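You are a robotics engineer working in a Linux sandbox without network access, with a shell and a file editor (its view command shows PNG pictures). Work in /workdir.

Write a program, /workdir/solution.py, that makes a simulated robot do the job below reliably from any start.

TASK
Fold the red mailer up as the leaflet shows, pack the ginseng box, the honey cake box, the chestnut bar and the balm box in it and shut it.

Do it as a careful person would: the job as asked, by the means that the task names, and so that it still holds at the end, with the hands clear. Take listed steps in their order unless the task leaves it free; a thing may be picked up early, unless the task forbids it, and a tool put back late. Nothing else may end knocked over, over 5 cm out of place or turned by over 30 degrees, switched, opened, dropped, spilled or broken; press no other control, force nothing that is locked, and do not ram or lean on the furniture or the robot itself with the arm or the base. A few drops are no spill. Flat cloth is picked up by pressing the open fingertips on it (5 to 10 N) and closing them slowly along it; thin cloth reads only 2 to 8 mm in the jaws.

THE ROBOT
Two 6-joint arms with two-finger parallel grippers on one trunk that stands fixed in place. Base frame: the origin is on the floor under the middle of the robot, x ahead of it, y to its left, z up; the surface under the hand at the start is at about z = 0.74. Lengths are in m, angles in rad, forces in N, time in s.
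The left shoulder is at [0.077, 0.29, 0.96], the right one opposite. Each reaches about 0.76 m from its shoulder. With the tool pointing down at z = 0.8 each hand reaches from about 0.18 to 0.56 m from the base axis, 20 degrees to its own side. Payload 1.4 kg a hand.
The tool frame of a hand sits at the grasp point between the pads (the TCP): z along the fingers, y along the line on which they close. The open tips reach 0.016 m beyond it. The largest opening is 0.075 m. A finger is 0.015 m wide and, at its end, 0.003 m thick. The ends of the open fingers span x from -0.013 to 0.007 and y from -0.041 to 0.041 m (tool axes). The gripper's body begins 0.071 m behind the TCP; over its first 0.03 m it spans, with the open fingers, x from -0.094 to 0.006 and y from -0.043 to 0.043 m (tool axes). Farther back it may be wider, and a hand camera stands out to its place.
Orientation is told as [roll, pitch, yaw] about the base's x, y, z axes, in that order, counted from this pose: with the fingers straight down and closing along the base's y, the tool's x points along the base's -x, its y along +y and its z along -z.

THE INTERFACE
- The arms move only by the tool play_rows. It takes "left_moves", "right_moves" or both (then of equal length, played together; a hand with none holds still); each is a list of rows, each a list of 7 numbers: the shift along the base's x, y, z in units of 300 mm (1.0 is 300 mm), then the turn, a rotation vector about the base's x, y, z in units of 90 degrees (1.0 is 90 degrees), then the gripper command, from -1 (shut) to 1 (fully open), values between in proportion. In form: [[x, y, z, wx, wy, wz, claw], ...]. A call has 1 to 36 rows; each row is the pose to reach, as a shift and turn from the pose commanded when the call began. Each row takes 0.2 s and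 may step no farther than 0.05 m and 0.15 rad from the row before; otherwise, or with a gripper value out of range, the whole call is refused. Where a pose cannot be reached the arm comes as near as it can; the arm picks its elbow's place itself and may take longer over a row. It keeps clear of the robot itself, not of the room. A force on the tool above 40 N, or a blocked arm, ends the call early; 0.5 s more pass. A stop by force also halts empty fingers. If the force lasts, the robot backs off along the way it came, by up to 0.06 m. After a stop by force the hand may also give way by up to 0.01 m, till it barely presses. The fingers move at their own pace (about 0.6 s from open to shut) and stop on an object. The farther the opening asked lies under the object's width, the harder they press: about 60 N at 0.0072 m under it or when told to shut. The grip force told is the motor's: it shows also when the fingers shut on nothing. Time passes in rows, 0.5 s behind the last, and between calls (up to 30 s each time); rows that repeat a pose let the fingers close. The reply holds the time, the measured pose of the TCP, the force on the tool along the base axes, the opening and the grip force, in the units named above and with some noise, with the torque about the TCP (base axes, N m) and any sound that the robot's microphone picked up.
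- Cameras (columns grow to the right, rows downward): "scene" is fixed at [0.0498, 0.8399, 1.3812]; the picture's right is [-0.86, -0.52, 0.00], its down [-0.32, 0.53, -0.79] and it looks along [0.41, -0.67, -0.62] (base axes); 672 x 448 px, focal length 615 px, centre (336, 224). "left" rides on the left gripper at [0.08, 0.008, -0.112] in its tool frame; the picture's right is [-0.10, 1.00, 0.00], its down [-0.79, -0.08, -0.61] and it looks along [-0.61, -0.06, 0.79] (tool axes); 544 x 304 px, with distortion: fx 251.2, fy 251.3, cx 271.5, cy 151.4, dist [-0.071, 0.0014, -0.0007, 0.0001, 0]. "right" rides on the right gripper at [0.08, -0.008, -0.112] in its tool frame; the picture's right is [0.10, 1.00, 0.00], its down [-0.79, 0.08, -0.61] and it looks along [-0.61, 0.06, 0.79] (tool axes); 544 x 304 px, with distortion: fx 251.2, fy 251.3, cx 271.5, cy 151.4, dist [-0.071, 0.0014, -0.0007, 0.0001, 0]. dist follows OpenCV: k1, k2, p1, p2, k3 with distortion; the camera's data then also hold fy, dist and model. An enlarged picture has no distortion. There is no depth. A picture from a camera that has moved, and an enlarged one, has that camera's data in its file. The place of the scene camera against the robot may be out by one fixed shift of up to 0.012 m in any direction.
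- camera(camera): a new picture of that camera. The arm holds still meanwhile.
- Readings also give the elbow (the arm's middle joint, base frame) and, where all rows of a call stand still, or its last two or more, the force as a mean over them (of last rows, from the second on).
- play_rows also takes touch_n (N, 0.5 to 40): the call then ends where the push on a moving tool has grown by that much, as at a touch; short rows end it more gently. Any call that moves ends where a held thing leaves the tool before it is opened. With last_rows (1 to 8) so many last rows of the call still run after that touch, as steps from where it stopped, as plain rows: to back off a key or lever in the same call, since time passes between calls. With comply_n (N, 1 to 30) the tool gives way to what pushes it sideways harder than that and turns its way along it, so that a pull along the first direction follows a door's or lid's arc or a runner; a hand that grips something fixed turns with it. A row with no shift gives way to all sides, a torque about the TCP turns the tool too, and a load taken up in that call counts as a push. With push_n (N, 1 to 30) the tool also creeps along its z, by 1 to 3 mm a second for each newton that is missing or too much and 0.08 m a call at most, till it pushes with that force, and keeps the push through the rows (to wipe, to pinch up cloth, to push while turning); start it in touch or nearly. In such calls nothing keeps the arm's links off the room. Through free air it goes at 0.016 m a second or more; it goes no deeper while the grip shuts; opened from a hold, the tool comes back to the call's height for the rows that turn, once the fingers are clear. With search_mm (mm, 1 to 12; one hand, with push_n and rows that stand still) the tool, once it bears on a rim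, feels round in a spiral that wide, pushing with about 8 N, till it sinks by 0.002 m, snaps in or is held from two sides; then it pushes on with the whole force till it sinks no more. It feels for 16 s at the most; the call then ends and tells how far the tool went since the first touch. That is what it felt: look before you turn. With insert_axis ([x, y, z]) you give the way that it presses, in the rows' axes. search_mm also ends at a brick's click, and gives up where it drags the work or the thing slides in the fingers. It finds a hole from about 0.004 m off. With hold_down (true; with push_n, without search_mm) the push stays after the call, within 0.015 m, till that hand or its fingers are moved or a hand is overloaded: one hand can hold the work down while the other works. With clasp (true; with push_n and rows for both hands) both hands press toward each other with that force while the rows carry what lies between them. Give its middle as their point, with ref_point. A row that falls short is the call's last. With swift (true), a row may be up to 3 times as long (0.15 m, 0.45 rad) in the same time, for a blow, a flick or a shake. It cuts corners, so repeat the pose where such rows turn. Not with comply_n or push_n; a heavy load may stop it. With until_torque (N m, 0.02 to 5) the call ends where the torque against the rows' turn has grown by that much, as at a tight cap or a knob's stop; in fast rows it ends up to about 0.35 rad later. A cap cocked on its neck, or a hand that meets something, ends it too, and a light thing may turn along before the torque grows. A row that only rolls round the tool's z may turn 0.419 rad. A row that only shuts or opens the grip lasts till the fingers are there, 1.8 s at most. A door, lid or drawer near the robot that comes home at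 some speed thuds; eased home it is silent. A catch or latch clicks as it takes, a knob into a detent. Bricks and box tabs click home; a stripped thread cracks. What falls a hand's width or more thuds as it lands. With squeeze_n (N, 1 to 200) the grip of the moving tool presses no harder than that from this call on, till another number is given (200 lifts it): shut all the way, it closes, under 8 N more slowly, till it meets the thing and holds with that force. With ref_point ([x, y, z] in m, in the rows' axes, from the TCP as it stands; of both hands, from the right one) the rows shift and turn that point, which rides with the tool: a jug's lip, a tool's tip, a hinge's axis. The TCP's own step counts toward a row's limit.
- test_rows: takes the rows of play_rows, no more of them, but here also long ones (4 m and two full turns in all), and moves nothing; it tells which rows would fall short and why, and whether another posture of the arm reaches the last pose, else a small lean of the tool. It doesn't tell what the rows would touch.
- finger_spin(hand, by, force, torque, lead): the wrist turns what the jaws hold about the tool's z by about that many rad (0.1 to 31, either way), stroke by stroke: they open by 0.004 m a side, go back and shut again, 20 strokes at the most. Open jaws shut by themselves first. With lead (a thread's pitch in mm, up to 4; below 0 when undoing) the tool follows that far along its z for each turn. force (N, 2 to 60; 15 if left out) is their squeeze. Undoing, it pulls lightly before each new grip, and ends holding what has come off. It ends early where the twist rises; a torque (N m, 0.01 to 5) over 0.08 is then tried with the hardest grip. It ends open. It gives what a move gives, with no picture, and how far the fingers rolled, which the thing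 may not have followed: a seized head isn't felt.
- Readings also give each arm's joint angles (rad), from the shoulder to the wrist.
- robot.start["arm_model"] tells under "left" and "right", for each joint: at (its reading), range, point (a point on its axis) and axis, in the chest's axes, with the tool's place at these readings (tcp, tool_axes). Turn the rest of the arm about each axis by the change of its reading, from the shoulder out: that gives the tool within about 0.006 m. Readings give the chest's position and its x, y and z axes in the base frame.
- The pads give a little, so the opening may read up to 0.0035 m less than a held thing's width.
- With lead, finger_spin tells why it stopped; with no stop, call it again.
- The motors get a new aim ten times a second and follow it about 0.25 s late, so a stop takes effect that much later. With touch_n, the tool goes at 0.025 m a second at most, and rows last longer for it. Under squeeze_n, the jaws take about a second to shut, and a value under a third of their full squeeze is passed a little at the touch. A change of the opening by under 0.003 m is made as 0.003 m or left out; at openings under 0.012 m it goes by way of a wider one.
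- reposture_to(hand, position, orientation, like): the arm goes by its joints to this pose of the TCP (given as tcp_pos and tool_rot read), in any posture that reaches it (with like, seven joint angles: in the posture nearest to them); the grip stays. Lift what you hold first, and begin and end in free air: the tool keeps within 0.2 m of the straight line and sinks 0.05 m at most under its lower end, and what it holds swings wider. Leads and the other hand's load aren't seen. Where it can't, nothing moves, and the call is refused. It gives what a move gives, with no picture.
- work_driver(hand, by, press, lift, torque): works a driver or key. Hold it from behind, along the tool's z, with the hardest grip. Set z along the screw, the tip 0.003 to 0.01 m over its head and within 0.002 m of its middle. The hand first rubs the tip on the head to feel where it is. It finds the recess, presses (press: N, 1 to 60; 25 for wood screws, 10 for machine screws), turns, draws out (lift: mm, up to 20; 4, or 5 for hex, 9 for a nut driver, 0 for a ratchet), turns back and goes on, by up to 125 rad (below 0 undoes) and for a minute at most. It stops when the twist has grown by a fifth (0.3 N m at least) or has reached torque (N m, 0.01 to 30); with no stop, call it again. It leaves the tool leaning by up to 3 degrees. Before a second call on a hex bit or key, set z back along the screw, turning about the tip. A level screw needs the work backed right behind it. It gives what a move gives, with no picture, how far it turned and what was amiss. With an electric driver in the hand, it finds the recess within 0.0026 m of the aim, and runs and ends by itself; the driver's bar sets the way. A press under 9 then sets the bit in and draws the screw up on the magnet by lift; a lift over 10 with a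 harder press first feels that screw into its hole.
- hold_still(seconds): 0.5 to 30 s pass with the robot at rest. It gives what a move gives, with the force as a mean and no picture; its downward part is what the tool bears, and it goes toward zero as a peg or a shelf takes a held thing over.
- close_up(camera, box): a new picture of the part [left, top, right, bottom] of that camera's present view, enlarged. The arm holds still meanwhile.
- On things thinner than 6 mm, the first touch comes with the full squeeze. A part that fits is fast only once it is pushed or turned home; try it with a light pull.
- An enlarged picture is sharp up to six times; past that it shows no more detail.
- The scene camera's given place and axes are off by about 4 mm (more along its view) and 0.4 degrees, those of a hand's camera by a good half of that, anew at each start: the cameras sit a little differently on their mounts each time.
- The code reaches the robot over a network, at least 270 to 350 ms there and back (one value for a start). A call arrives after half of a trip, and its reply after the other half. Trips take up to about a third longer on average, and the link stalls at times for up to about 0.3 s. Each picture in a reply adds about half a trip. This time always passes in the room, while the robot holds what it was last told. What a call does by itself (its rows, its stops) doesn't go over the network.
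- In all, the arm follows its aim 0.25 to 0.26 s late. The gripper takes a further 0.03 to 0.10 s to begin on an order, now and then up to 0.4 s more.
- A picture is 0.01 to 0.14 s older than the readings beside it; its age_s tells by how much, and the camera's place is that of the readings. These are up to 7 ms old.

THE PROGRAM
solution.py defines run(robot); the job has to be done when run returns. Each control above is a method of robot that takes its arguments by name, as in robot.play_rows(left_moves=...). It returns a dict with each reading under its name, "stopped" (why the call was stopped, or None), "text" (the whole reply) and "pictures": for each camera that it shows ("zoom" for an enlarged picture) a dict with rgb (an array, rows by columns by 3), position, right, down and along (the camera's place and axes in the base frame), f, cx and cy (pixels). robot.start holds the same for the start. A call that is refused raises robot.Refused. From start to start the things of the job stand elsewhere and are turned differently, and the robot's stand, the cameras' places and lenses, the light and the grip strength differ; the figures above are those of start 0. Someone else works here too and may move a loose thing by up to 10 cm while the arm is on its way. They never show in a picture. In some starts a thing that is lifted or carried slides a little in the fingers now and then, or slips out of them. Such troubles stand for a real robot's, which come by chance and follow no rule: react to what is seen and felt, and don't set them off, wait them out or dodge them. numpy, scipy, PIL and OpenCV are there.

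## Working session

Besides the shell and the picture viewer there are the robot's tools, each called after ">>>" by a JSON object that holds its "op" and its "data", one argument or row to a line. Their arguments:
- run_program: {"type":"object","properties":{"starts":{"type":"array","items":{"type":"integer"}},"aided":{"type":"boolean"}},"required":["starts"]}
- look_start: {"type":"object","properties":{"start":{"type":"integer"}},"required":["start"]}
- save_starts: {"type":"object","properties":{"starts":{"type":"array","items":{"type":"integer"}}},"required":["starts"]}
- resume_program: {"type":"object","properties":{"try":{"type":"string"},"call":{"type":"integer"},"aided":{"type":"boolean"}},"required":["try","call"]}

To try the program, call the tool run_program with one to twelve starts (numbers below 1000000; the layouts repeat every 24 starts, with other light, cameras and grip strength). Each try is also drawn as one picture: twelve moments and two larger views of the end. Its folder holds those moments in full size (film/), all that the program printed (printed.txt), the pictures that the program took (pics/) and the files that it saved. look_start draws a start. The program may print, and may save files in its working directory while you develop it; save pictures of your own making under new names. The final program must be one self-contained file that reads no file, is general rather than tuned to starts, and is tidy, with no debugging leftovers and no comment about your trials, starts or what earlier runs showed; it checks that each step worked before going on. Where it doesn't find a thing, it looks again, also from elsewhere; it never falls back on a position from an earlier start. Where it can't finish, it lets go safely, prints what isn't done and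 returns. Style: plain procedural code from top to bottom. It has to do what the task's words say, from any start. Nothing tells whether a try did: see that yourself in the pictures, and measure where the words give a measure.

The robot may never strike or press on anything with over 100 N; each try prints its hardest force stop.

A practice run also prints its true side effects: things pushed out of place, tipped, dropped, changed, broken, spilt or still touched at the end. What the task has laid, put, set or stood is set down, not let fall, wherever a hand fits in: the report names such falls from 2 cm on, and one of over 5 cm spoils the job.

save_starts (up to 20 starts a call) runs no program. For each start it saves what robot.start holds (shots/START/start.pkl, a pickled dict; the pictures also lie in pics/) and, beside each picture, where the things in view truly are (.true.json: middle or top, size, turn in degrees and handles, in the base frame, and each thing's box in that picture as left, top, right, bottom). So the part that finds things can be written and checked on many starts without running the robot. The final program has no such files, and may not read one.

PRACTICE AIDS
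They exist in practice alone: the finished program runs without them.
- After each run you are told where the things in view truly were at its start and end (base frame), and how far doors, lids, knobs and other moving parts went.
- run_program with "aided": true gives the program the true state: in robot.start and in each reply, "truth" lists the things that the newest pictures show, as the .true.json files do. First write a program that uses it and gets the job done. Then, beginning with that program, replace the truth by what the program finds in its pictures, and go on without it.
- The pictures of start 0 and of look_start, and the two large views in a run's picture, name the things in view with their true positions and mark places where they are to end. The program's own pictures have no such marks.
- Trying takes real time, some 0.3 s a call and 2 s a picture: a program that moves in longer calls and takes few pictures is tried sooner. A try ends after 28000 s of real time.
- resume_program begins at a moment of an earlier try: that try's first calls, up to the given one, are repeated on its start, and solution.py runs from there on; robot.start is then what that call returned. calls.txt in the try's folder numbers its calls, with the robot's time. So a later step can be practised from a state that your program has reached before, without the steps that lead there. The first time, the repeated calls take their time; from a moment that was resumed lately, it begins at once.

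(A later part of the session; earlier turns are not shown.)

>>> {"op": "run_program", "data": {
  "starts": [13,9,14],
  "aided": true
}}

```text
start 13: the program ran to its end; ended at 48 s after 38 calls; force stops 0; side effects: new year box back is still touched; picture: runs/031_start13/film.png
truly, at the start (base frame, m): red mailer middle [0.409, -0.024, 0.741], turned -96.0 degrees; ginseng box middle [0.357, 0.38, 0.749], turned 17.0 degrees; red mailer inside top [0.412, -0.024, 0.743], turned -96.0 degrees; honey cake box middle [0.482, 0.359, 0.749], turned -44.0 degrees; chestnut bar middle [0.397, -0.418, 0.748], turned -82.0 degrees; balm box middle [0.484, -0.366, 0.749], turned -136.0 degrees; red mailer left front ear middle [0.326, 0.12, 0.741], turned to -0.0 degrees (shut 90.0, open 0.0); red mailer left outer wall middle [0.423, 0.115, 0.741], turned to 0.0 degrees (shut 90.0, open 0.0); red mailer front wall middle [0.311, -0.014, 0.741], turned to 0.0 degrees (shut 90.0, open 0.0); red mailer left wall top middle [0.426, 0.15, 0.741], turned to 0.0 degrees (shut 90.0, open 0.0); red mailer right front ear middle [0.299, -0.148, 0.741], turned to -0.0 degrees (shut 90.0, open 0.0); red mailer left inner wall middle [0.43, 0.184, 0.741], turned to 0.0 degrees (shut 90.0, open 0.0); red mailer right outer wall middle [0.394, -0.163, 0.741], turned to 0.0 degrees (shut 90.0, open 0.0); red mailer right wall top middle [0.391, -0.198, 0.741], turned to 0.0 degrees (shut 90.0, open 0.0); red mailer right inner wall middle [0.387, -0.232, 0.741], turned to 0.0 degrees (shut 90.0, open 0.0); red mailer left back ear middle [0.518, 0.1, 0.741], turned to 0.0 degrees (shut 90.0, open 0.0)
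truly, at the end (base frame, m): red mailer middle [0.392, -0.017, 0.742], turned -97.0 degrees; ginseng box middle [0.357, 0.38, 0.749], turned 17.0 degrees; red mailer inside top [0.396, -0.018, 0.743], turned -97.0 degrees; honey cake box middle [0.482, 0.359, 0.749], turned -44.0 degrees; chestnut bar middle [0.397, -0.418, 0.748], turned -82.0 degrees; balm box middle [0.484, -0.366, 0.749], turned -136.0 degrees; red mailer back wall middle [0.49, -0.029, 0.741], turned to 0.1 degrees (shut 90.0, open 0.0); red mailer front wall middle [0.295, -0.006, 0.742], turned to -0.2 degrees (shut 90.0, open 0.0); red mailer right back ear middle [0.473, -0.163, 0.742], turned to 0.1 degrees (shut 90.0, open 0.0); red mailer lid middle [0.586, -0.04, 0.742], turned to 0.1 degrees (shut 90.0, open 0.0); red mailer right lid wing middle [0.573, -0.16, 0.742], turned to 0.2 degrees (shut 90.0, open 0.0); red mailer right outer wall middle [0.376, -0.156, 0.742], turned to 0.0 degrees (shut 90.0, open 0.0); red mailer left front ear middle [0.312, 0.128, 0.742], turned to -0.2 degrees (shut 90.0, open 0.0); red mailer right front ear middle [0.28, -0.14, 0.742], turned to -0.2 degrees (shut 90.0, open 0.0); red mailer right wall top middle [0.372, -0.191, 0.742], turned to -0.0 degrees (shut 90.0, open 0.0); red mailer left back ear middle [0.504, 0.105, 0.742], turned to 0.0 degrees (shut 90.0, open 0.0)
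truly, parts that move: red mailer left front ear turns from 90 (shut) to 0 (open) degrees: -0 at the start, -0.2 to -0 on the way, -0.2 at the end; red mailer left outer wall turns from 90 (shut) to 0 (open) degrees: 0 at the start, 0 to 0 on the way, 0 at the end; red mailer front wall turns from 90 (shut) to 0 (open) degrees: 0 at the start, -0.2 to 5.3 on the way, -0.2 at the end; red mailer left wall top turns from 90 (shut) to 0 (open) degrees: 0 at the start, 0 to 0 on the way, 0 at the end; red mailer right front ear turns from 90 (shut) to 0 (open) degrees: -0 at the start, -0.2 to -0 on the way, -0.2 at the end; red mailer left inner wall turns from 90 (shut) to 0 (open) degrees: 0 at the start, 0 to 0 on the way, 0 at the end; red mailer right outer wall turns from 90 (shut) to 0 (open) degrees: 0 at the start, 0 to 1 on the way, 0 at the end; red mailer right wall top turns from 90 (shut) to 0 (open) degrees: 0 at the start, 0 to 0 on the way, -0 at the end

start 9: the program ran to its end; ended at 42 s after 33 calls; force stops 0; side effects: new year box back is still touched; picture: runs/031_start9/film.png
truly, at the start (base frame, m): red mailer middle [0.415, -0.005, 0.741], turned -101.0 degrees; ginseng box middle [0.297, 0.29, 0.749], turned 129.0 degrees; red mailer inside top [0.419, -0.006, 0.743], turned -101.0 degrees; honey cake box middle [0.5, 0.316, 0.749], turned 163.0 degrees; chestnut bar middle [0.397, -0.38, 0.748], turned -159.0 degrees; balm box middle [0.519, -0.28, 0.749], turned -86.0 degrees; red mailer left front ear middle [0.345, 0.145, 0.741], turned to -0.0 degrees (shut 90.0, open 0.0); red mailer left wall top middle [0.448, 0.166, 0.741], turned to 0.0 degrees (shut 90.0, open 0.0); red mailer left outer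 wall middle [0.441, 0.132, 0.741], turned to 0.0 degrees (shut 90.0, open 0.0); red mailer left inner wall middle [0.454, 0.2, 0.741], turned to 0.0 degrees (shut 90.0, open 0.0); red mailer right front ear middle [0.295, -0.12, 0.741], turned to -0.0 degrees (shut 90.0, open 0.0); red mailer right wall top middle [0.382, -0.177, 0.741], turned to 0.0 degrees (shut 90.0, open 0.0); red mailer right outer wall middle [0.389, -0.143, 0.741], turned to 0.0 degrees (shut 90.0, open 0.0); red mailer right inner wall middle [0.376, -0.211, 0.741], turned to 0.0 degrees (shut 90.0, open 0.0); red mailer front wall middle [0.319, 0.013, 0.741], turned to 0.0 degrees (shut 90.0, open 0.0); red mailer left back ear middle [0.535, 0.109, 0.741], turned to 0.0 degrees (shut 90.0, open 0.0)
truly, at the end (base frame, m): red mailer middle [0.404, 0.004, 0.742], turned -102.0 degrees; ginseng box middle [0.297, 0.29, 0.749], turned 129.0 degrees; red mailer inside top [0.408, 0.003, 0.743], turned -102.0 degrees; honey cake box middle [0.5, 0.316, 0.749], turned 163.0 degrees; chestnut bar middle [0.397, -0.38, 0.748], turned -159.0 degrees; balm box middle [0.519, -0.28, 0.749], turned -86.0 degrees; red mailer back wall middle [0.5, -0.016, 0.741], turned to 0.0 degrees (shut 90.0, open 0.0); red mailer front wall middle [0.308, 0.024, 0.742], turned to 0.1 degrees (shut 90.0, open 0.0); red mailer lid middle [0.594, -0.036, 0.742], turned to 0.1 degrees (shut 90.0, open 0.0); red mailer right back ear middle [0.471, -0.148, 0.742], turned to 0.1 degrees (shut 90.0, open 0.0); red mailer right lid wing middle [0.571, -0.154, 0.742], turned to 0.2 degrees (shut 90.0, open 0.0); red mailer left front ear middle [0.337, 0.156, 0.742], turned to -0.1 degrees (shut 90.0, open 0.0);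 red mailer right outer wall middle [0.375, -0.133, 0.742], turned to 0.1 degrees (shut 90.0, open 0.0); red mailer left outer wall middle [0.432, 0.141, 0.742], turned to 0.0 degrees (shut 90.0, open 0.0); red mailer right front ear middle [0.281, -0.108, 0.742], turned to -0.1 degrees (shut 90.0, open 0.0); red mailer left back ear middle [0.526, 0.116, 0.742], turned to 0.0 degrees (shut 90.0, open 0.0)
truly, parts that move: red mailer left front ear turns from 90 (shut) to 0 (open) degrees: -0 at the start, -0.1 to -0 on the way, -0.1 at the end; red mailer left wall top turns from 90 (shut) to 0 (open) degrees: 0 at the start, 0 to 0 on the way, 0 at the end; red mailer left outer wall turns from 90 (shut) to 0 (open) degrees: 0 at the start, 0 to 0.9 on the way, 0 at the end; red mailer left inner wall turns from 90 (shut) to 0 (open) degrees: 0 at the start, 0 to 0 on the way, 0 at the end; red mailer right front ear turns from 90 (shut) to 0 (open) degrees: -0 at the start, -0.1 to -0 on the way, -0.1 at the end; red mailer right wall top turns from 90 (shut) to 0 (open) degrees: 0 at the start, 0 to 0 on the way, -0 at the end; red mailer right outer wall turns from 90 (shut) to 0 (open) degrees: 0 at the start, 0 to 1.3 on the way, 0.1 at the end; red mailer right inner wall turns from 90 (shut) to 0 (open) degrees: 0 at the start, 0 to 0 on the way, 0 at the end

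start 14: the program ran to its end; ended at 40 s after 24 calls; force stops 0; side effects: new year box is still touched; picture: runs/031_start14/film.png
truly, at the start (base frame, m): red mailer middle [0.371, -0.005, 0.741], turned -87.0 degrees; ginseng box middle [0.35, 0.323, 0.749], turned 115.0 degrees; red mailer inside top [0.374, -0.004, 0.743], turned -87.0 degrees; honey cake box middle [0.474, 0.348, 0.749], turned -3.0 degrees; chestnut bar middle [0.419, -0.356, 0.748], turned -17.0 degrees; balm box middle [0.591, -0.282, 0.749], turned -93.0 degrees; red mailer right front ear middle [0.281, -0.144, 0.741], turned to -0.0 degrees (shut 90.0, open 0.0); red mailer left front ear middle [0.267, 0.125, 0.741], turned to -0.0 degrees (shut 90.0, open 0.0); red mailer left outer wall middle [0.363, 0.135, 0.741], turned to 0.0 degrees (shut 90.0, open 0.0); red mailer right outer wall middle [0.378, -0.144, 0.741], turned to 0.0 degrees (shut 90.0, open 0.0); red mailer left wall top middle [0.361, 0.17, 0.741], turned to 0.0 degrees (shut 90.0, open 0.0); red mailer right wall top middle [0.38, -0.179, 0.741], turned to 0.0 degrees (shut 90.0, open 0.0); red mailer left inner wall middle [0.359, 0.204, 0.741], turned to 0.0 degrees (shut 90.0, open 0.0); red mailer right inner wall middle [0.382, -0.214, 0.741], turned to 0.0 degrees (shut 90.0, open 0.0); red mailer front wall middle [0.273, -0.01, 0.741], turned to 0.0 degrees (shut 90.0, open 0.0); red mailer left back ear middle [0.46, 0.135, 0.741], turned to 0.0 degrees (shut 90.0, open 0.0)
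truly, at the end (base frame, m): red mailer middle [0.396, -0.011, 0.741], turned -95.0 degrees; ginseng box middle [0.35, 0.323, 0.749], turned 115.0 degrees; red mailer inside top [0.4, -0.012, 0.743], turned -95.0 degrees; honey cake box middle [0.474, 0.348, 0.749], turned -3.0 degrees; chestnut bar middle [0.419, -0.356, 0.748], turned -17.0 degrees; balm box middle [0.591, -0.282, 0.749], turned -93.0 degrees; red mailer back wall middle [0.494, -0.021, 0.742], turned to 0.1 degrees (shut 90.0, open 0.0); red mailer front wall middle [0.299, -0.002, 0.742], turned to -0.0 degrees (shut 90.0, open 0.0); red mailer left front ear middle [0.313, 0.132, 0.742], turned to -0.0 degrees (shut 90.0, open 0.0); red mailer right back ear middle [0.48, -0.155, 0.742], turned to 0.0 degrees (shut 90.0, open 0.0); red mailer right outer wall middle [0.383, -0.151, 0.742], turned to 0.0 degrees (shut 90.0, open 0.0); red mailer left outer wall middle [0.409, 0.128, 0.742], turned to 0.0 degrees (shut 90.0, open 0.0); red mailer lid middle [0.59, -0.03, 0.742], turned to -0.1 degrees (shut 90.0, open 0.0); red mailer left back ear middle [0.505, 0.114, 0.742], turned to 0.0 degrees (shut 90.0, open 0.0); red mailer left wall top middle [0.413, 0.163, 0.742], turned to 0.2 degrees (shut 90.0, open 0.0); red mailer right wall top middle [0.38, -0.185, 0.742], turned to 0.2 degrees (shut 90.0, open 0.0)
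truly, parts that move: red mailer right front ear turns from 90 (shut) to 0 (open) degrees: -0 at the start, -0 to -0 on the way, 0 at the end; red mailer left front ear turns from 90 (shut) to 0 (open) degrees: -0 at the start, -0 to -0 on the way, -0 at the end; red mailer left outer wall turns from 90 (shut) to 0 (open) degrees: 0 at the start, 0 to 0.1 on the way, 0 at the end; red mailer right outer wall turns from 90 (shut) to 0 (open) degrees: 0 at the start, 0 to 0 on the way, 0 at the end; red mailer left wall top turns from 90 (shut) to 0 (open) degrees: 0 at the start, 0 to 0.2 on the way, 0.2 at the end; red mailer right wall top turns from 90 (shut) to 0 (open) degrees: 0 at the start, 0 to 0.2 on the way, 0.2 at the end; red mailer left inner wall turns from 90 (shut) to 0 (open) degrees: 0 at the start, 0 to 0 on the way, -0 at the end; red mailer right inner wall turns from 90 (shut) to 0 (open) degrees: 0 at the start, 0 to 0 on the way, -0 at the end
```

```bash
cd /workdir && grep -hv "^dragged\|^more" runs/031*/log.txt
```

```text
-0:-0.2,2,7 -0:0.0,2,6 0:-0.1,2,6 1:0.2,3,6 1:0.3,3,7 2:0.1,2,5 3:0.0,2,7 4:0.1,2,7 4:0.4,2,6 5:0.4,2,8 6:0.3,2,6 7:0.2,2,6 8:0.2,2,6 8:0.2,2,6 9:0.2,2,6 9:0.4,2,6 10:0.3,2,5 11:0.3,2,5 12:0.5,2,4 13:0.3,2,5 13:0.4,2,6 14:0.7,2,7 14:0.7,2,6 15:0.4,2,7 16:0.7,2,6 17:0.6,1,7 18:0.7,1,7 18:0.8,1,6 19:0.7,1,5 20:0.8,1,6 -0:60.0,7,0
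0:0.5,0,8 0:0.7,0,7 0:0.8,0,8 2:0.8,0,9 2:0.9,-0,8 3:1.1,0,8 6:1.4,-0,7 7:1.8,-0,6 7:2.8,0,7 8:3.3,-1,9 0:16.0,8,0
-0:0.3,-2,6 0:0.8,-2,6 0:0.9,-1,5 0:0.8,-1,7 1:1.1,-2,7 2:1.3,-2,6 3:0.9,-3,7 4:0.9,-2,5 5:0.9,-2,6 5:1.2,-2,5 6:1.2,-3,6 7:1.1,-3,6 7:1.0,-3,7 8:1.2,-2,6 8:0.8,-3,7 9:1.0,-3,7 10:1.1,-3,6 11:1.3,-3,5 11:1.0,-3,7 12:1.1,-3,6 13:0.9,-3,5 14:1.2,-3,6 14:1.2,-3,5 15:1.3,-3,4 16:1.8,-3,6 0:50.3,7,1
```

```bash
cd /workdir && ls && cat b.sh && cat src/10_lib.py
```

```text
__pycache__
b.sh
dev
mk.sh
pics
runs
shots
solution.py
src
start0
tmp
#!/bin/bash
cd /workdir; cat src/*.py dev/harness.py "$@" > solution.py; python3 -m py_compile solution.py
import numpy as np
import cv2
from scipy.spatial.transform import Rotation

HANDS = ('left', 'right')
SIDE = {'left': -1, 'right': 1}       # sign of u on each hand's side of the mailer
DOWN = np.diag([-1., 1., -1.])        # tool axes at roll = pitch = yaw = 0
TABLE = 0.74
TIP = 0.016                           # fingertips beyond the TCP


class S:
    """What is known about the robot and the mailer at present."""
    robot = reply = None
    pos, rot, force, gap = {}, {}, {}, {}     # measured
    aim = {}                                  # commanded (position, axes, opening)
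    origin = axes = None                      # the mailer's frame


class Failed(Exception):
    """A step that could not be brought to an end."""


def sin(degrees):
    return np.sin(np.radians(degrees))


def cos(degrees):
    return np.cos(np.radians(degrees))


def tan(degrees):
    return np.tan(np.radians(degrees))


def turn(vector):
    return Rotation.from_rotvec(vector).as_matrix()


def yawed(degrees):
    return turn([0, 0, np.radians(degrees)])


def rotvec(matrix):
    return Rotation.from_matrix(matrix).as_rotvec()


def unit(vector):
    return np.asarray(vector, float) / np.linalg.norm(vector)


# ---------------------------------------------------------------- moving

def note(reply):
    S.reply = reply
    for hand in HANDS:
        if hand + '_tcp_pos' in reply:
            S.pos[hand] = np.array(reply[hand + '_tcp_pos'])
            S.rot[hand] = Rotation.from_euler('xyz', reply[hand + '_tool_rot']).as_matrix() @ DOWN
            S.force[hand] = np.array(reply[hand + '_ft_force'])
            S.gap[hand] = reply[hand + '_opening'] * 1000
    return reply


def aim_here(hand):
    S.aim[hand] = (S.pos[hand], S.rot[hand], S.aim[hand][2])


def make_rows(paths, step, swing):
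    """Cuts the hands' waypoints into equally many short steps."""
    rows = {hand: [S.aim[hand]] for hand in paths}
    for i in range(max(map(len, paths.values()))):
        legs, count = {}, 1
        for hand, path in paths.items():
            start = rows[hand][-1]
            goal = [a if b is None else b for a, b in zip(start, path[min(i, len(path) - 1)])]
            shift, spin = goal[0] - start[0], rotvec(goal[1] @ start[1].T)
            legs[hand] = start, shift, spin, goal[2] - start[2]
            count = max(count, int(np.ceil(max(np.linalg.norm(shift) * 1000 / step, np.linalg.norm(spin) / swing))))
        for hand, (start, shift, spin, widen) in legs.items():
            for s in np.arange(1, count + 1) / count:
                rows[hand].append((start[0] + shift * s, turn(spin * s) @ start[1], start[2] + widen * s))
    return {hand: poses[1:] for hand, poses in rows.items()}


def move(step=45, swing=0.14, rest=0, **options):
    """Plays the waypoints given as left=[...] and right=[...]; False if the call ended early."""
    rows = make_rows({hand: options.pop(hand) for hand in HANDS if hand in options}, step, swing)
    rows = {hand: poses + poses[-1:] * rest for hand, poses in rows.items()}
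    done, total = 0, len(next(iter(rows.values())))
    while done < total:
        count = min(36, total - done)
        for hand, poses in rows.items():
            turns = [np.linalg.norm(rotvec(axes @ S.aim[hand][1].T)) for _, axes, _ in poses[done:done + count]]
            count = next((i for i, angle in enumerate(turns) if angle > 2.9), count)
        moves = {hand + '_moves': [[*((p - S.aim[hand][0]) / 0.3).tolist(),
                                    *(rotvec(axes @ S.aim[hand][1].T) / (np.pi / 2)).tolist(),
                                    float(np.clip(gap / 37.5 - 1, -1, 1))]
                                   for p, axes, gap in poses[done:done + count]] for hand, poses in rows.items()}
        reply = note(S.robot.play_rows(**moves, **options))
        done += count
        early = bool(reply['stopped']) or 'out of reach' in reply['text']
        for hand, poses in rows.items():
            S.aim[hand] = poses[done - 1]
            if early:
                aim_here(hand)
        if early:
            return False
    return True


def go(hand, *path, **options):
    return move(**{hand: list(path)}, **options)


def wait(seconds):
    note(S.robot.hold_still(seconds=seconds))


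def jaws(hand, gap, **options):
    return go(hand, (None, None, gap), **options)


# ---------------------------------------------------------------- the mailer's frame
# Millimetres from the middle of the base: u to the right, v toward the lid, z up from the table.

def set_frame(x, y, yaw):
    S.origin, S.axes = np.array([x, y, TABLE]), yawed(yaw)


def world(point):
    return S.origin + S.axes @ np.asarray(point, float) / 1000


def local(position):
    return S.axes.T @ (position - S.origin) * 1000


def tool(along, edge):
    """Tool axes with the fingers along one direction and their straight edge toward another."""
    z = unit(along)
    x = unit(np.asarray(edge, float) - z * (z @ edge))
    return S.axes @ np.stack([x, np.cross(z, x), z], 1)


def at(point, axes, gap=None, finger=0):
    """The waypoint that has the middle between the fingertips (or, with finger = +-1, one of them) at a point."""
    aside = finger * gap / 2000 if finger else 0
    return world(point) - TIP * axes[:, 2] - aside * axes[:, 1], axes, gap


def strained(hand, waypoint, force):
    """The aim that makes the soft wrist exert a force (N, mailer's axes) while it stands at a waypoint."""
    position, axes, gap = waypoint
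    force, end = S.axes @ force, position + TIP * axes[:, 2]
    wrist = position - axes @ (0.044, 0, 0.166)
    across = unit(np.cross((0, 0, 1), wrist - (0.06, -0.3 * SIDE[hand], 0)))
    link = unit(axes[:, 2] - across * (across @ axes[:, 2]))
    for axis, pivot, stiffness in ((np.cross(link, across), wrist, 15), (across, wrist - 0.074 * link, 14)):
        spin = turn(axis * (axis @ np.cross(end - pivot, force)) / stiffness)
        position, axes = pivot + spin @ (position - pivot), spin @ axes
    return position + force / 2500, axes, gap


def by(shift, hand, gap=None):
    """The waypoint that lies a shift away from the hand's present aim."""
    return S.aim[hand][0] + S.axes @ np.asarray(shift, float) / 1000, None, gap


def tip(hand, finger=0):
    return local(S.pos[hand] + S.rot[hand] @ (0, finger * S.gap[hand] / 2000, TIP))


def lag(hand):
    """How far the fingertips stay behind their aim."""
    return local(S.aim[hand][0] + TIP * S.aim[hand][1][:, 2]) - tip(hand)


def touch_down(hand, newtons=3, depth=-16, finger=0):
    """Lowers the hand till it touches; gives the height of the fingertips there."""
    go(hand, by((0, 0, depth - tip(hand, finger)[2]), hand), step=5, touch_n=newtons)
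    return tip(hand, finger)[2]


def hold_down(hand, newtons=26, pull=(0, 0, 0)):
    """Presses on the card that the hand touches, and keeps pressing till the hand is moved."""
    go(hand, by((0, 0, -2), hand), by((0, 0, -2), hand), by(np.add(pull, (0, 0, -2)), hand), step=4, rest=3,
       push_n=newtons, insert_axis=[0, 0, -1], hold_down=True)


def lift_off(*hands, height=40):
    """Ends a press: eases the sideways pull, rises, and learns where the press has left the aim."""
    eased = {hand: -lag(hand) * (1, 1, 0) for hand in hands}
    move(**{hand: [by(eased[hand], hand), by(eased[hand] + (0, 0, height), hand)] for hand in hands}, rest=1)
    for hand in hands:
        position, axes, gap = S.aim[hand]
        S.aim[hand] = np.array([*position[:2], S.pos[hand][2]]), axes, gap
```

```bash
cd /workdir && cat src/30_fold.py && cat dev/harness.py && cat dev/r4.py && ls dev tmp runs
```

```text
# ---------------------------------------------------------------- folding

def park(hand, gap=None):
    """The waypoint at which a hand is out of the way on its own side."""
    return np.array([0.30, -0.36 * SIDE[hand], 0.98]), DOWN, gap


def drag_to(x, y, yaw):
    """Slides the flat blank to a new place under the fingertips of both hands."""
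    spots = {hand: np.array([SIDE[hand] * 140, 0]) for hand in HANDS}
    axes = {hand: tool((-0.15 * SIDE[hand], 0, -1), (0, -1, 0)) for hand in HANDS}
    move(**{hand: [at((*spots[hand], 60), axes[hand], 0), at((*spots[hand], 14), axes[hand])] for hand in HANDS})
    level = {hand: touch_down(hand) - 2 for hand in HANDS}
    start = np.array([*S.origin[:2], np.degrees(np.arctan2(S.axes[1, 0], S.axes[0, 0]))])
    paths = {hand: [] for hand in HANDS}
    for s in (0, 0, 0, 0.2, 0.4, 0.6, 0.8, 1):
        set_frame(*(start + s * ((x, y, yaw) - start)))
        for hand in HANDS:
            paths[hand].append(at((*spots[hand], level[hand]), axes[hand]))
    press = dict(step=6, push_n=7, insert_axis=[0, 0, -1])
    move(**paths, **press)
    dbg('dragged', *HANDS)
    for _ in range(2):
        short = {hand: np.append(spots[hand] - tip(hand)[:2], 0) for hand in HANDS}
        if max(map(np.linalg.norm, short.values())) > 4:
            move(**{hand: [by(1.1 * short[hand], hand)] for hand in HANDS}, **press)
            dbg('more', *HANDS)
    lift_off(*HANDS)


def prise_up_front(tilt, gap, over, crease=66.5, spot=(30, 110), need=1.6):
    """Lifts the front edge by friction while the back wall is held down, so that the blank stays bent there."""
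    u = -30
    hook = tool((0, tan(tilt), -1), (-1, 0, 0))
    hold = tool((-0.35, 0.05, -1), (0.3, -1, 0))
    move(left=[at((u, -148, 60), hook, gap, -1), at((u, -142, 16), hook, gap, -1)],
         right=[at((*spot, 60), hold, 0), at((*spot, 16), hold)])
    touch_down('right')
    level = touch_down('left', 2.5, finger=-1)
    go('left', by((0, 0, -2), 'left'))
    go('right', by((0, 0, -2), 'right'), by((0, 0, -2), 'right'), by((8, -42, -2), 'right'), step=4, push_n=8, insert_axis=[0, 0, -1])
    hold_down('right', 26)
    S.origin = world((0, tip('left', -1)[1] + 129.5, 0))

    def arc(angle, along, across=0, sink=0):
        radius = 129.5 + crease
        force = (0, along * cos(angle) + across * sin(angle), across * cos(angle) - along * sin(angle))
        return strained('left', at((u, crease - radius * cos(angle), level - sink + radius * sin(angle)), hook, gap, -1), force)

    go('left', arc(0, over, sink=3), step=12)
    dbg(f'edge {tilt} {gap} {over}', 'left')
    seen = []
    for a in (3, 6, 9, 12, 16, 22, 30, 42):
        go('left', arc(a, over * np.interp(a, (15, 45), (1, 0.7)), need * min(a / 12, 1)), step=12)
        seen.append((now('back wall'), round(float(np.linalg.norm(S.force['left'])))))
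        if a > 3 and now('back wall') < a / 3:
            break
    print(seen)
    go('left', arc(30, 4), arc(20, 1), arc(18, -4), step=20)
    dbg('released', 'left')
    return now('back wall') > 1


def pinch_front():
    u = -40
    hook = tool((0.1, tan(26), -1), (-1, 0, 0))
    upright = tool((0.1, 0, -1), (-1, 0, 0))
    lift_off('right')
    go('right', park('right'))
    dbg('alone', 'left')
    go('left', at((u, -150, 40), hook, 75, -1), at((u, -135, 14), hook, 75, -1), at((u, -110, 14), hook, 75, -1))
    dbg('under', 'left')
    snap('under', (0, -60, 30), 0.4)
    go('left', at((u, -110, 14), hook, 40, -1))
    dbg('half', 'left')
    go('left', at((u, -105, 16), hook, 20, -1), at((u, -100, 18), hook, 0, -1), rest=2)
    dbg('pinched', 'left')
    snap('pinched', (0, -60, 30), 0.4)
    go('left', at((u, -66.5, 28), upright), step=15)
    dbg('upright', 'left')
    snap('upright', (0, -60, 30), 0.4)

# ---------------- dev harness
import pickle,builtins,time
np.set_printoptions(precision=1,suppress=True,linewidth=200)
_LOG=open('log.txt','w')
def print(*a): builtins.print(*a,file=_LOG);_LOG.flush()
S.truth={};S.n=0
_note=note
def note(r):
    for t in r.get('truth',[]): S.truth[t['name']]=t
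    if r.get('stopped') and 'changed by as much' not in r['stopped']: print('   !!',r['stopped'][:140])
    for l in r.get('text','').split('\n'):
        if 'out of reach' in l or 'sound' in l.lower() or 'heard' in l.lower(): print('   !!',l[:200])
    return _note(r)
def start(robot):
    S.robot=robot;note(robot.start)
    for h in HANDS: S.aim[h]=(S.pos[h],S.rot[h],S.gap[h] if S.gap[h]>4 else 0)
def true_frame():
    m=S.truth['red mailer'];set_frame(*m['centre'][:2],m['yaw'])
def now(n): return 0 if mocked() else S.truth['red mailer '+n]['now']
def ang():
    t={x['name']:x for x in S.reply.get('truth',[])};m=S.truth['red mailer']
    return ' '.join(f"{''.join(w[0] for w in n.split()[2:])}={x['now']:.0f}" for n,x in sorted(t.items()) if 'now' in x and abs(x['now'])>0.9)+f" |M{np.round(local(np.array(m['centre'])),0)} {m['yaw']:.0f}"+(f" tilt{m['tilt']}" if m['tilt'] else '')
def dbg(tag,*hs):
    print(f"{tag} #{0 if mocked() else S.robot.n}",' '.join(f"{h[0]}{np.round(tip(h))} lag{np.round(lag(h))} F{np.round(S.axes.T@S.force[h],1)}"+(f" o{S.gap[h]:.1f}" if S.gap[h]>1 else '') for h in hs).replace('. ',' ').replace('.]',']').replace('  ',' '),ang())
def proj(c,P):
    d=np.asarray(P,float)-c['position'];z=d@c['along'];return c['cx']+c['f']*(d@c['right'])/z,c['cy']+c['f']*(d@c['down'])/z
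def keep(tag,r,key):
    for t in r.get('truth',[]): S.truth[t['name']]=t
    S.reply=dict(S.reply,truth=r.get('truth',[]))
    S.n+=1;pic=r['pictures'][key]
    if replaying(): return pic
    pickle.dump(dict(tag=tag,pic=pic,p=dict(S.pos),R=dict(S.rot),o=dict(S.gap),truth=dict(S.truth)),open(f'k{S.n:03d}_{tag}.pkl','wb'))
    return pic
def snap(tag,point=None,w=0.55,cam='scene'):
    if mocked(): return
    if point is None or cam!='scene' or not hasattr(S,'scene'):
        pic=keep(tag,S.robot.camera(camera=cam),cam)
        if cam=='scene': S.scene=pic
        return
    P=world(point);u,v=proj(S.scene,P);s=w*S.scene['f']/np.linalg.norm(P-S.scene['position'])
    keep(tag,S.robot.close_up(camera='scene',box=[int(x) for x in(max(0,u-s/2),max(0,v-s/3),min(672,u+s/2),min(448,v+s/3))]),'zoom')
def locate(): true_frame()
def mocked(): return type(S.robot).__name__=='Mock'
import glob,os,json
class Proxy:
    """records replies; on a resumed try serves the recorded ones first"""
    def __init__(s,robot):
        s.r=robot;s.Refused=robot.Refused;s.old=[];s.start=robot.start;s.f=open('rec.pkl','wb');s.i=open('rec.idx','w');s.n=0
        if robot.start.get('t',0)>0.05:
            key=s.key(robot.start);best=None
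            for d in sorted(glob.glob('/workdir/runs/*/rec.idx'),reverse=True)[:150]:
                for n,l in enumerate(open(d)):
                    k=json.loads(l)
                    if n and abs(k[0]-key[0])<0.06 and len(k)==len(key):
                        e=np.abs(np.subtract(k,key)).max()
                        if best is None or e<best[0]-1e-9: best=e,d,n
            f=open(best[1][:-3]+'pkl','rb');recs=[pickle.load(f) for _ in range(best[2]+1)]
            builtins.print('resumed',best,file=_LOG);s.start=recs[0][1];s.old=recs[1:]
        s.put('start',s.start)
    def key(s,r): return [r.get('t',0)]+[float(x) for h in HANDS for x in r.get(h+'_tcp_pos',[])]
    def put(s,name,r):
        pickle.dump((name,r),s.f);s.f.flush();s.i.write(json.dumps(s.key(r))+'\n');s.i.flush()
    def __getattr__(s,name):
        def call(**k):
            if s.old:
                n,r=s.old.pop(0)
                if n!=name: builtins.print('REPLAY MISMATCH',s.n,n,name,file=_LOG)
            else: r=getattr(s.r,name)(**k)
            s.n+=1;s.put(name,r);return r
        return call
_start=start
def start(robot): _start(robot if type(robot).__name__=='Mock' else Proxy(robot))
def replaying(): return not mocked() and len(S.robot.old)>0
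_print=print
def print(*a):
    if not (S.robot is not None and replaying()): _print(*a)
LAY={0: (0.444, -0.078, 23), 1: (0.386, -0.005, -101), 2: (0.298, -0.003, -77), 3: (0.404, 0.015, -120), 4: (0.437, 0.072, -101), 5: (0.389, 0.006, -77), 6: (0.454, -0.11, -108), 7: (0.368, 0.07, -109), 8: (0.316, 0.038, -99), 9: (0.415, -0.005, -101), 10: (0.379, -0.14, -61), 11: (0.357, 0.045, -99), 12: (0.324, -0.07, -90), 13: (0.409, -0.024, -96), 14: (0.371, -0.005, -87), 15: (0.431, -0.093, -108), 16: (0.4, -0.083, -106), 17: (0.433, 0.107, -122), 18: (0.317, -0.143, -85), 19: (0.399, 0.034, -106), 20: (0.408, 0.043, -106), 21: (0.476, -0.199, -114), 22: (0.392, -0.242, -74), 23: (0.379, -0.133, -90)}
def which():
    m=S.truth['red mailer'];return min(LAY,key=lambda s:np.hypot(LAY[s][0]-m['centre'][0],LAY[s][1]-m['centre'][1])+abs(LAY[s][2]-m['yaw'])*0.003)
def run(robot):
    start(robot);locate();w=which()
    tilt,N,crease,spot,dz={9:(7,8,66.5,(30,110),2),13:(2,8,66.5,(30,110),2),14:(2,9,-66.5,(-10,52),1.5)}[w]
    if w==14: drag_to(0.42,-0.02,-97);locate()
    u=-30 if crease>0 else -50;R=129.5+crease
    hook=tool((0,tan(tilt),-1),(-1,0,0));hold=tool((-0.45,-0.05,-1),(0.2,-1,0))
    move(left=[at((u,-150,45),hook,0),at((u,-143,16),hook)],right=[at((*spot,40),hold,0),at((*spot,16),hold)])
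    touch_down('right');level=touch_down('left',2.5);go('left',by((0,0,-2),'left'))
    go('right',by((0,0,-2),'right'),by((0,0,-2),'right'),by((8,-42,-2),'right'),step=5,push_n=8,insert_axis=[0,0,-1])
    hold_down('right',24);v=tip('left')[1]
    go('left',strained('left',at((u,v,level-4),hook),(0,N,0)),step=12)
    out=[]
    for z in np.arange(0,70 if crease>0 else 45,dz):
        a=np.degrees(np.arcsin(z/R));T=0.28/R*1000*min(a/12,1)
        go('left',strained('left',at((u,v+R*(1-cos(a)),level+z),hook),(0,N*cos(a)+T*sin(a),T*cos(a)-N*sin(a))),step=12)
        bw=S.truth.get('red mailer back wall',{'now':0})['now'] if crease>0 else 0;fw=now('front wall');e=133*sin(bw)+63*sin(bw+fw);t=tip('left')
        out.append(f"{bw+fw:.0f}:{t[2]-level-e:.1f},{t[0]-u:.0f},{np.hypot(*S.force['left'][:2]):.0f}")
        if z>10 and e<2: break
    print(' '.join(out))
dev:
base.py
coll.py
e1.py
e2.py
e3.py
e4.py
e5.py
e6.py
e7.py
harness.py
kin.py
mock.py
r1.py
r2.py
r3.py
r4.py
which.py

runs:
003_start18
004_start14
005_start14
006_start14
007_start14
008_start14
009_start18
010_start18
011_start18
012_start13
012_start14
012_start9
013_start13
013_start14
013_start9
014_start13
014_start18
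014_start23
014_start9
015_start14
015_start18
015_start23
015_start9
016_start23
017_start14
017_start9
018_start14
019_start13
019_start14
019_start9
020_start14
020_start9
021_start14
021_start9
022_start14
023_start13
023_start14
023_start9
024_start14
025_start13
025_start14
025_start9
026_start13
026_start14
026_start9
027_start13
027_start9
028_start13
028_start9
029_start13
029_start9
030_start13
030_start9
031_start13
031_start14
031_start9

tmp:
comp.py
fitcoll.py
kv.py
l.sh
log.txt
m1.png
m2.png
m3.png
mont.py
old.py
rec.py
t.py
top.py
```

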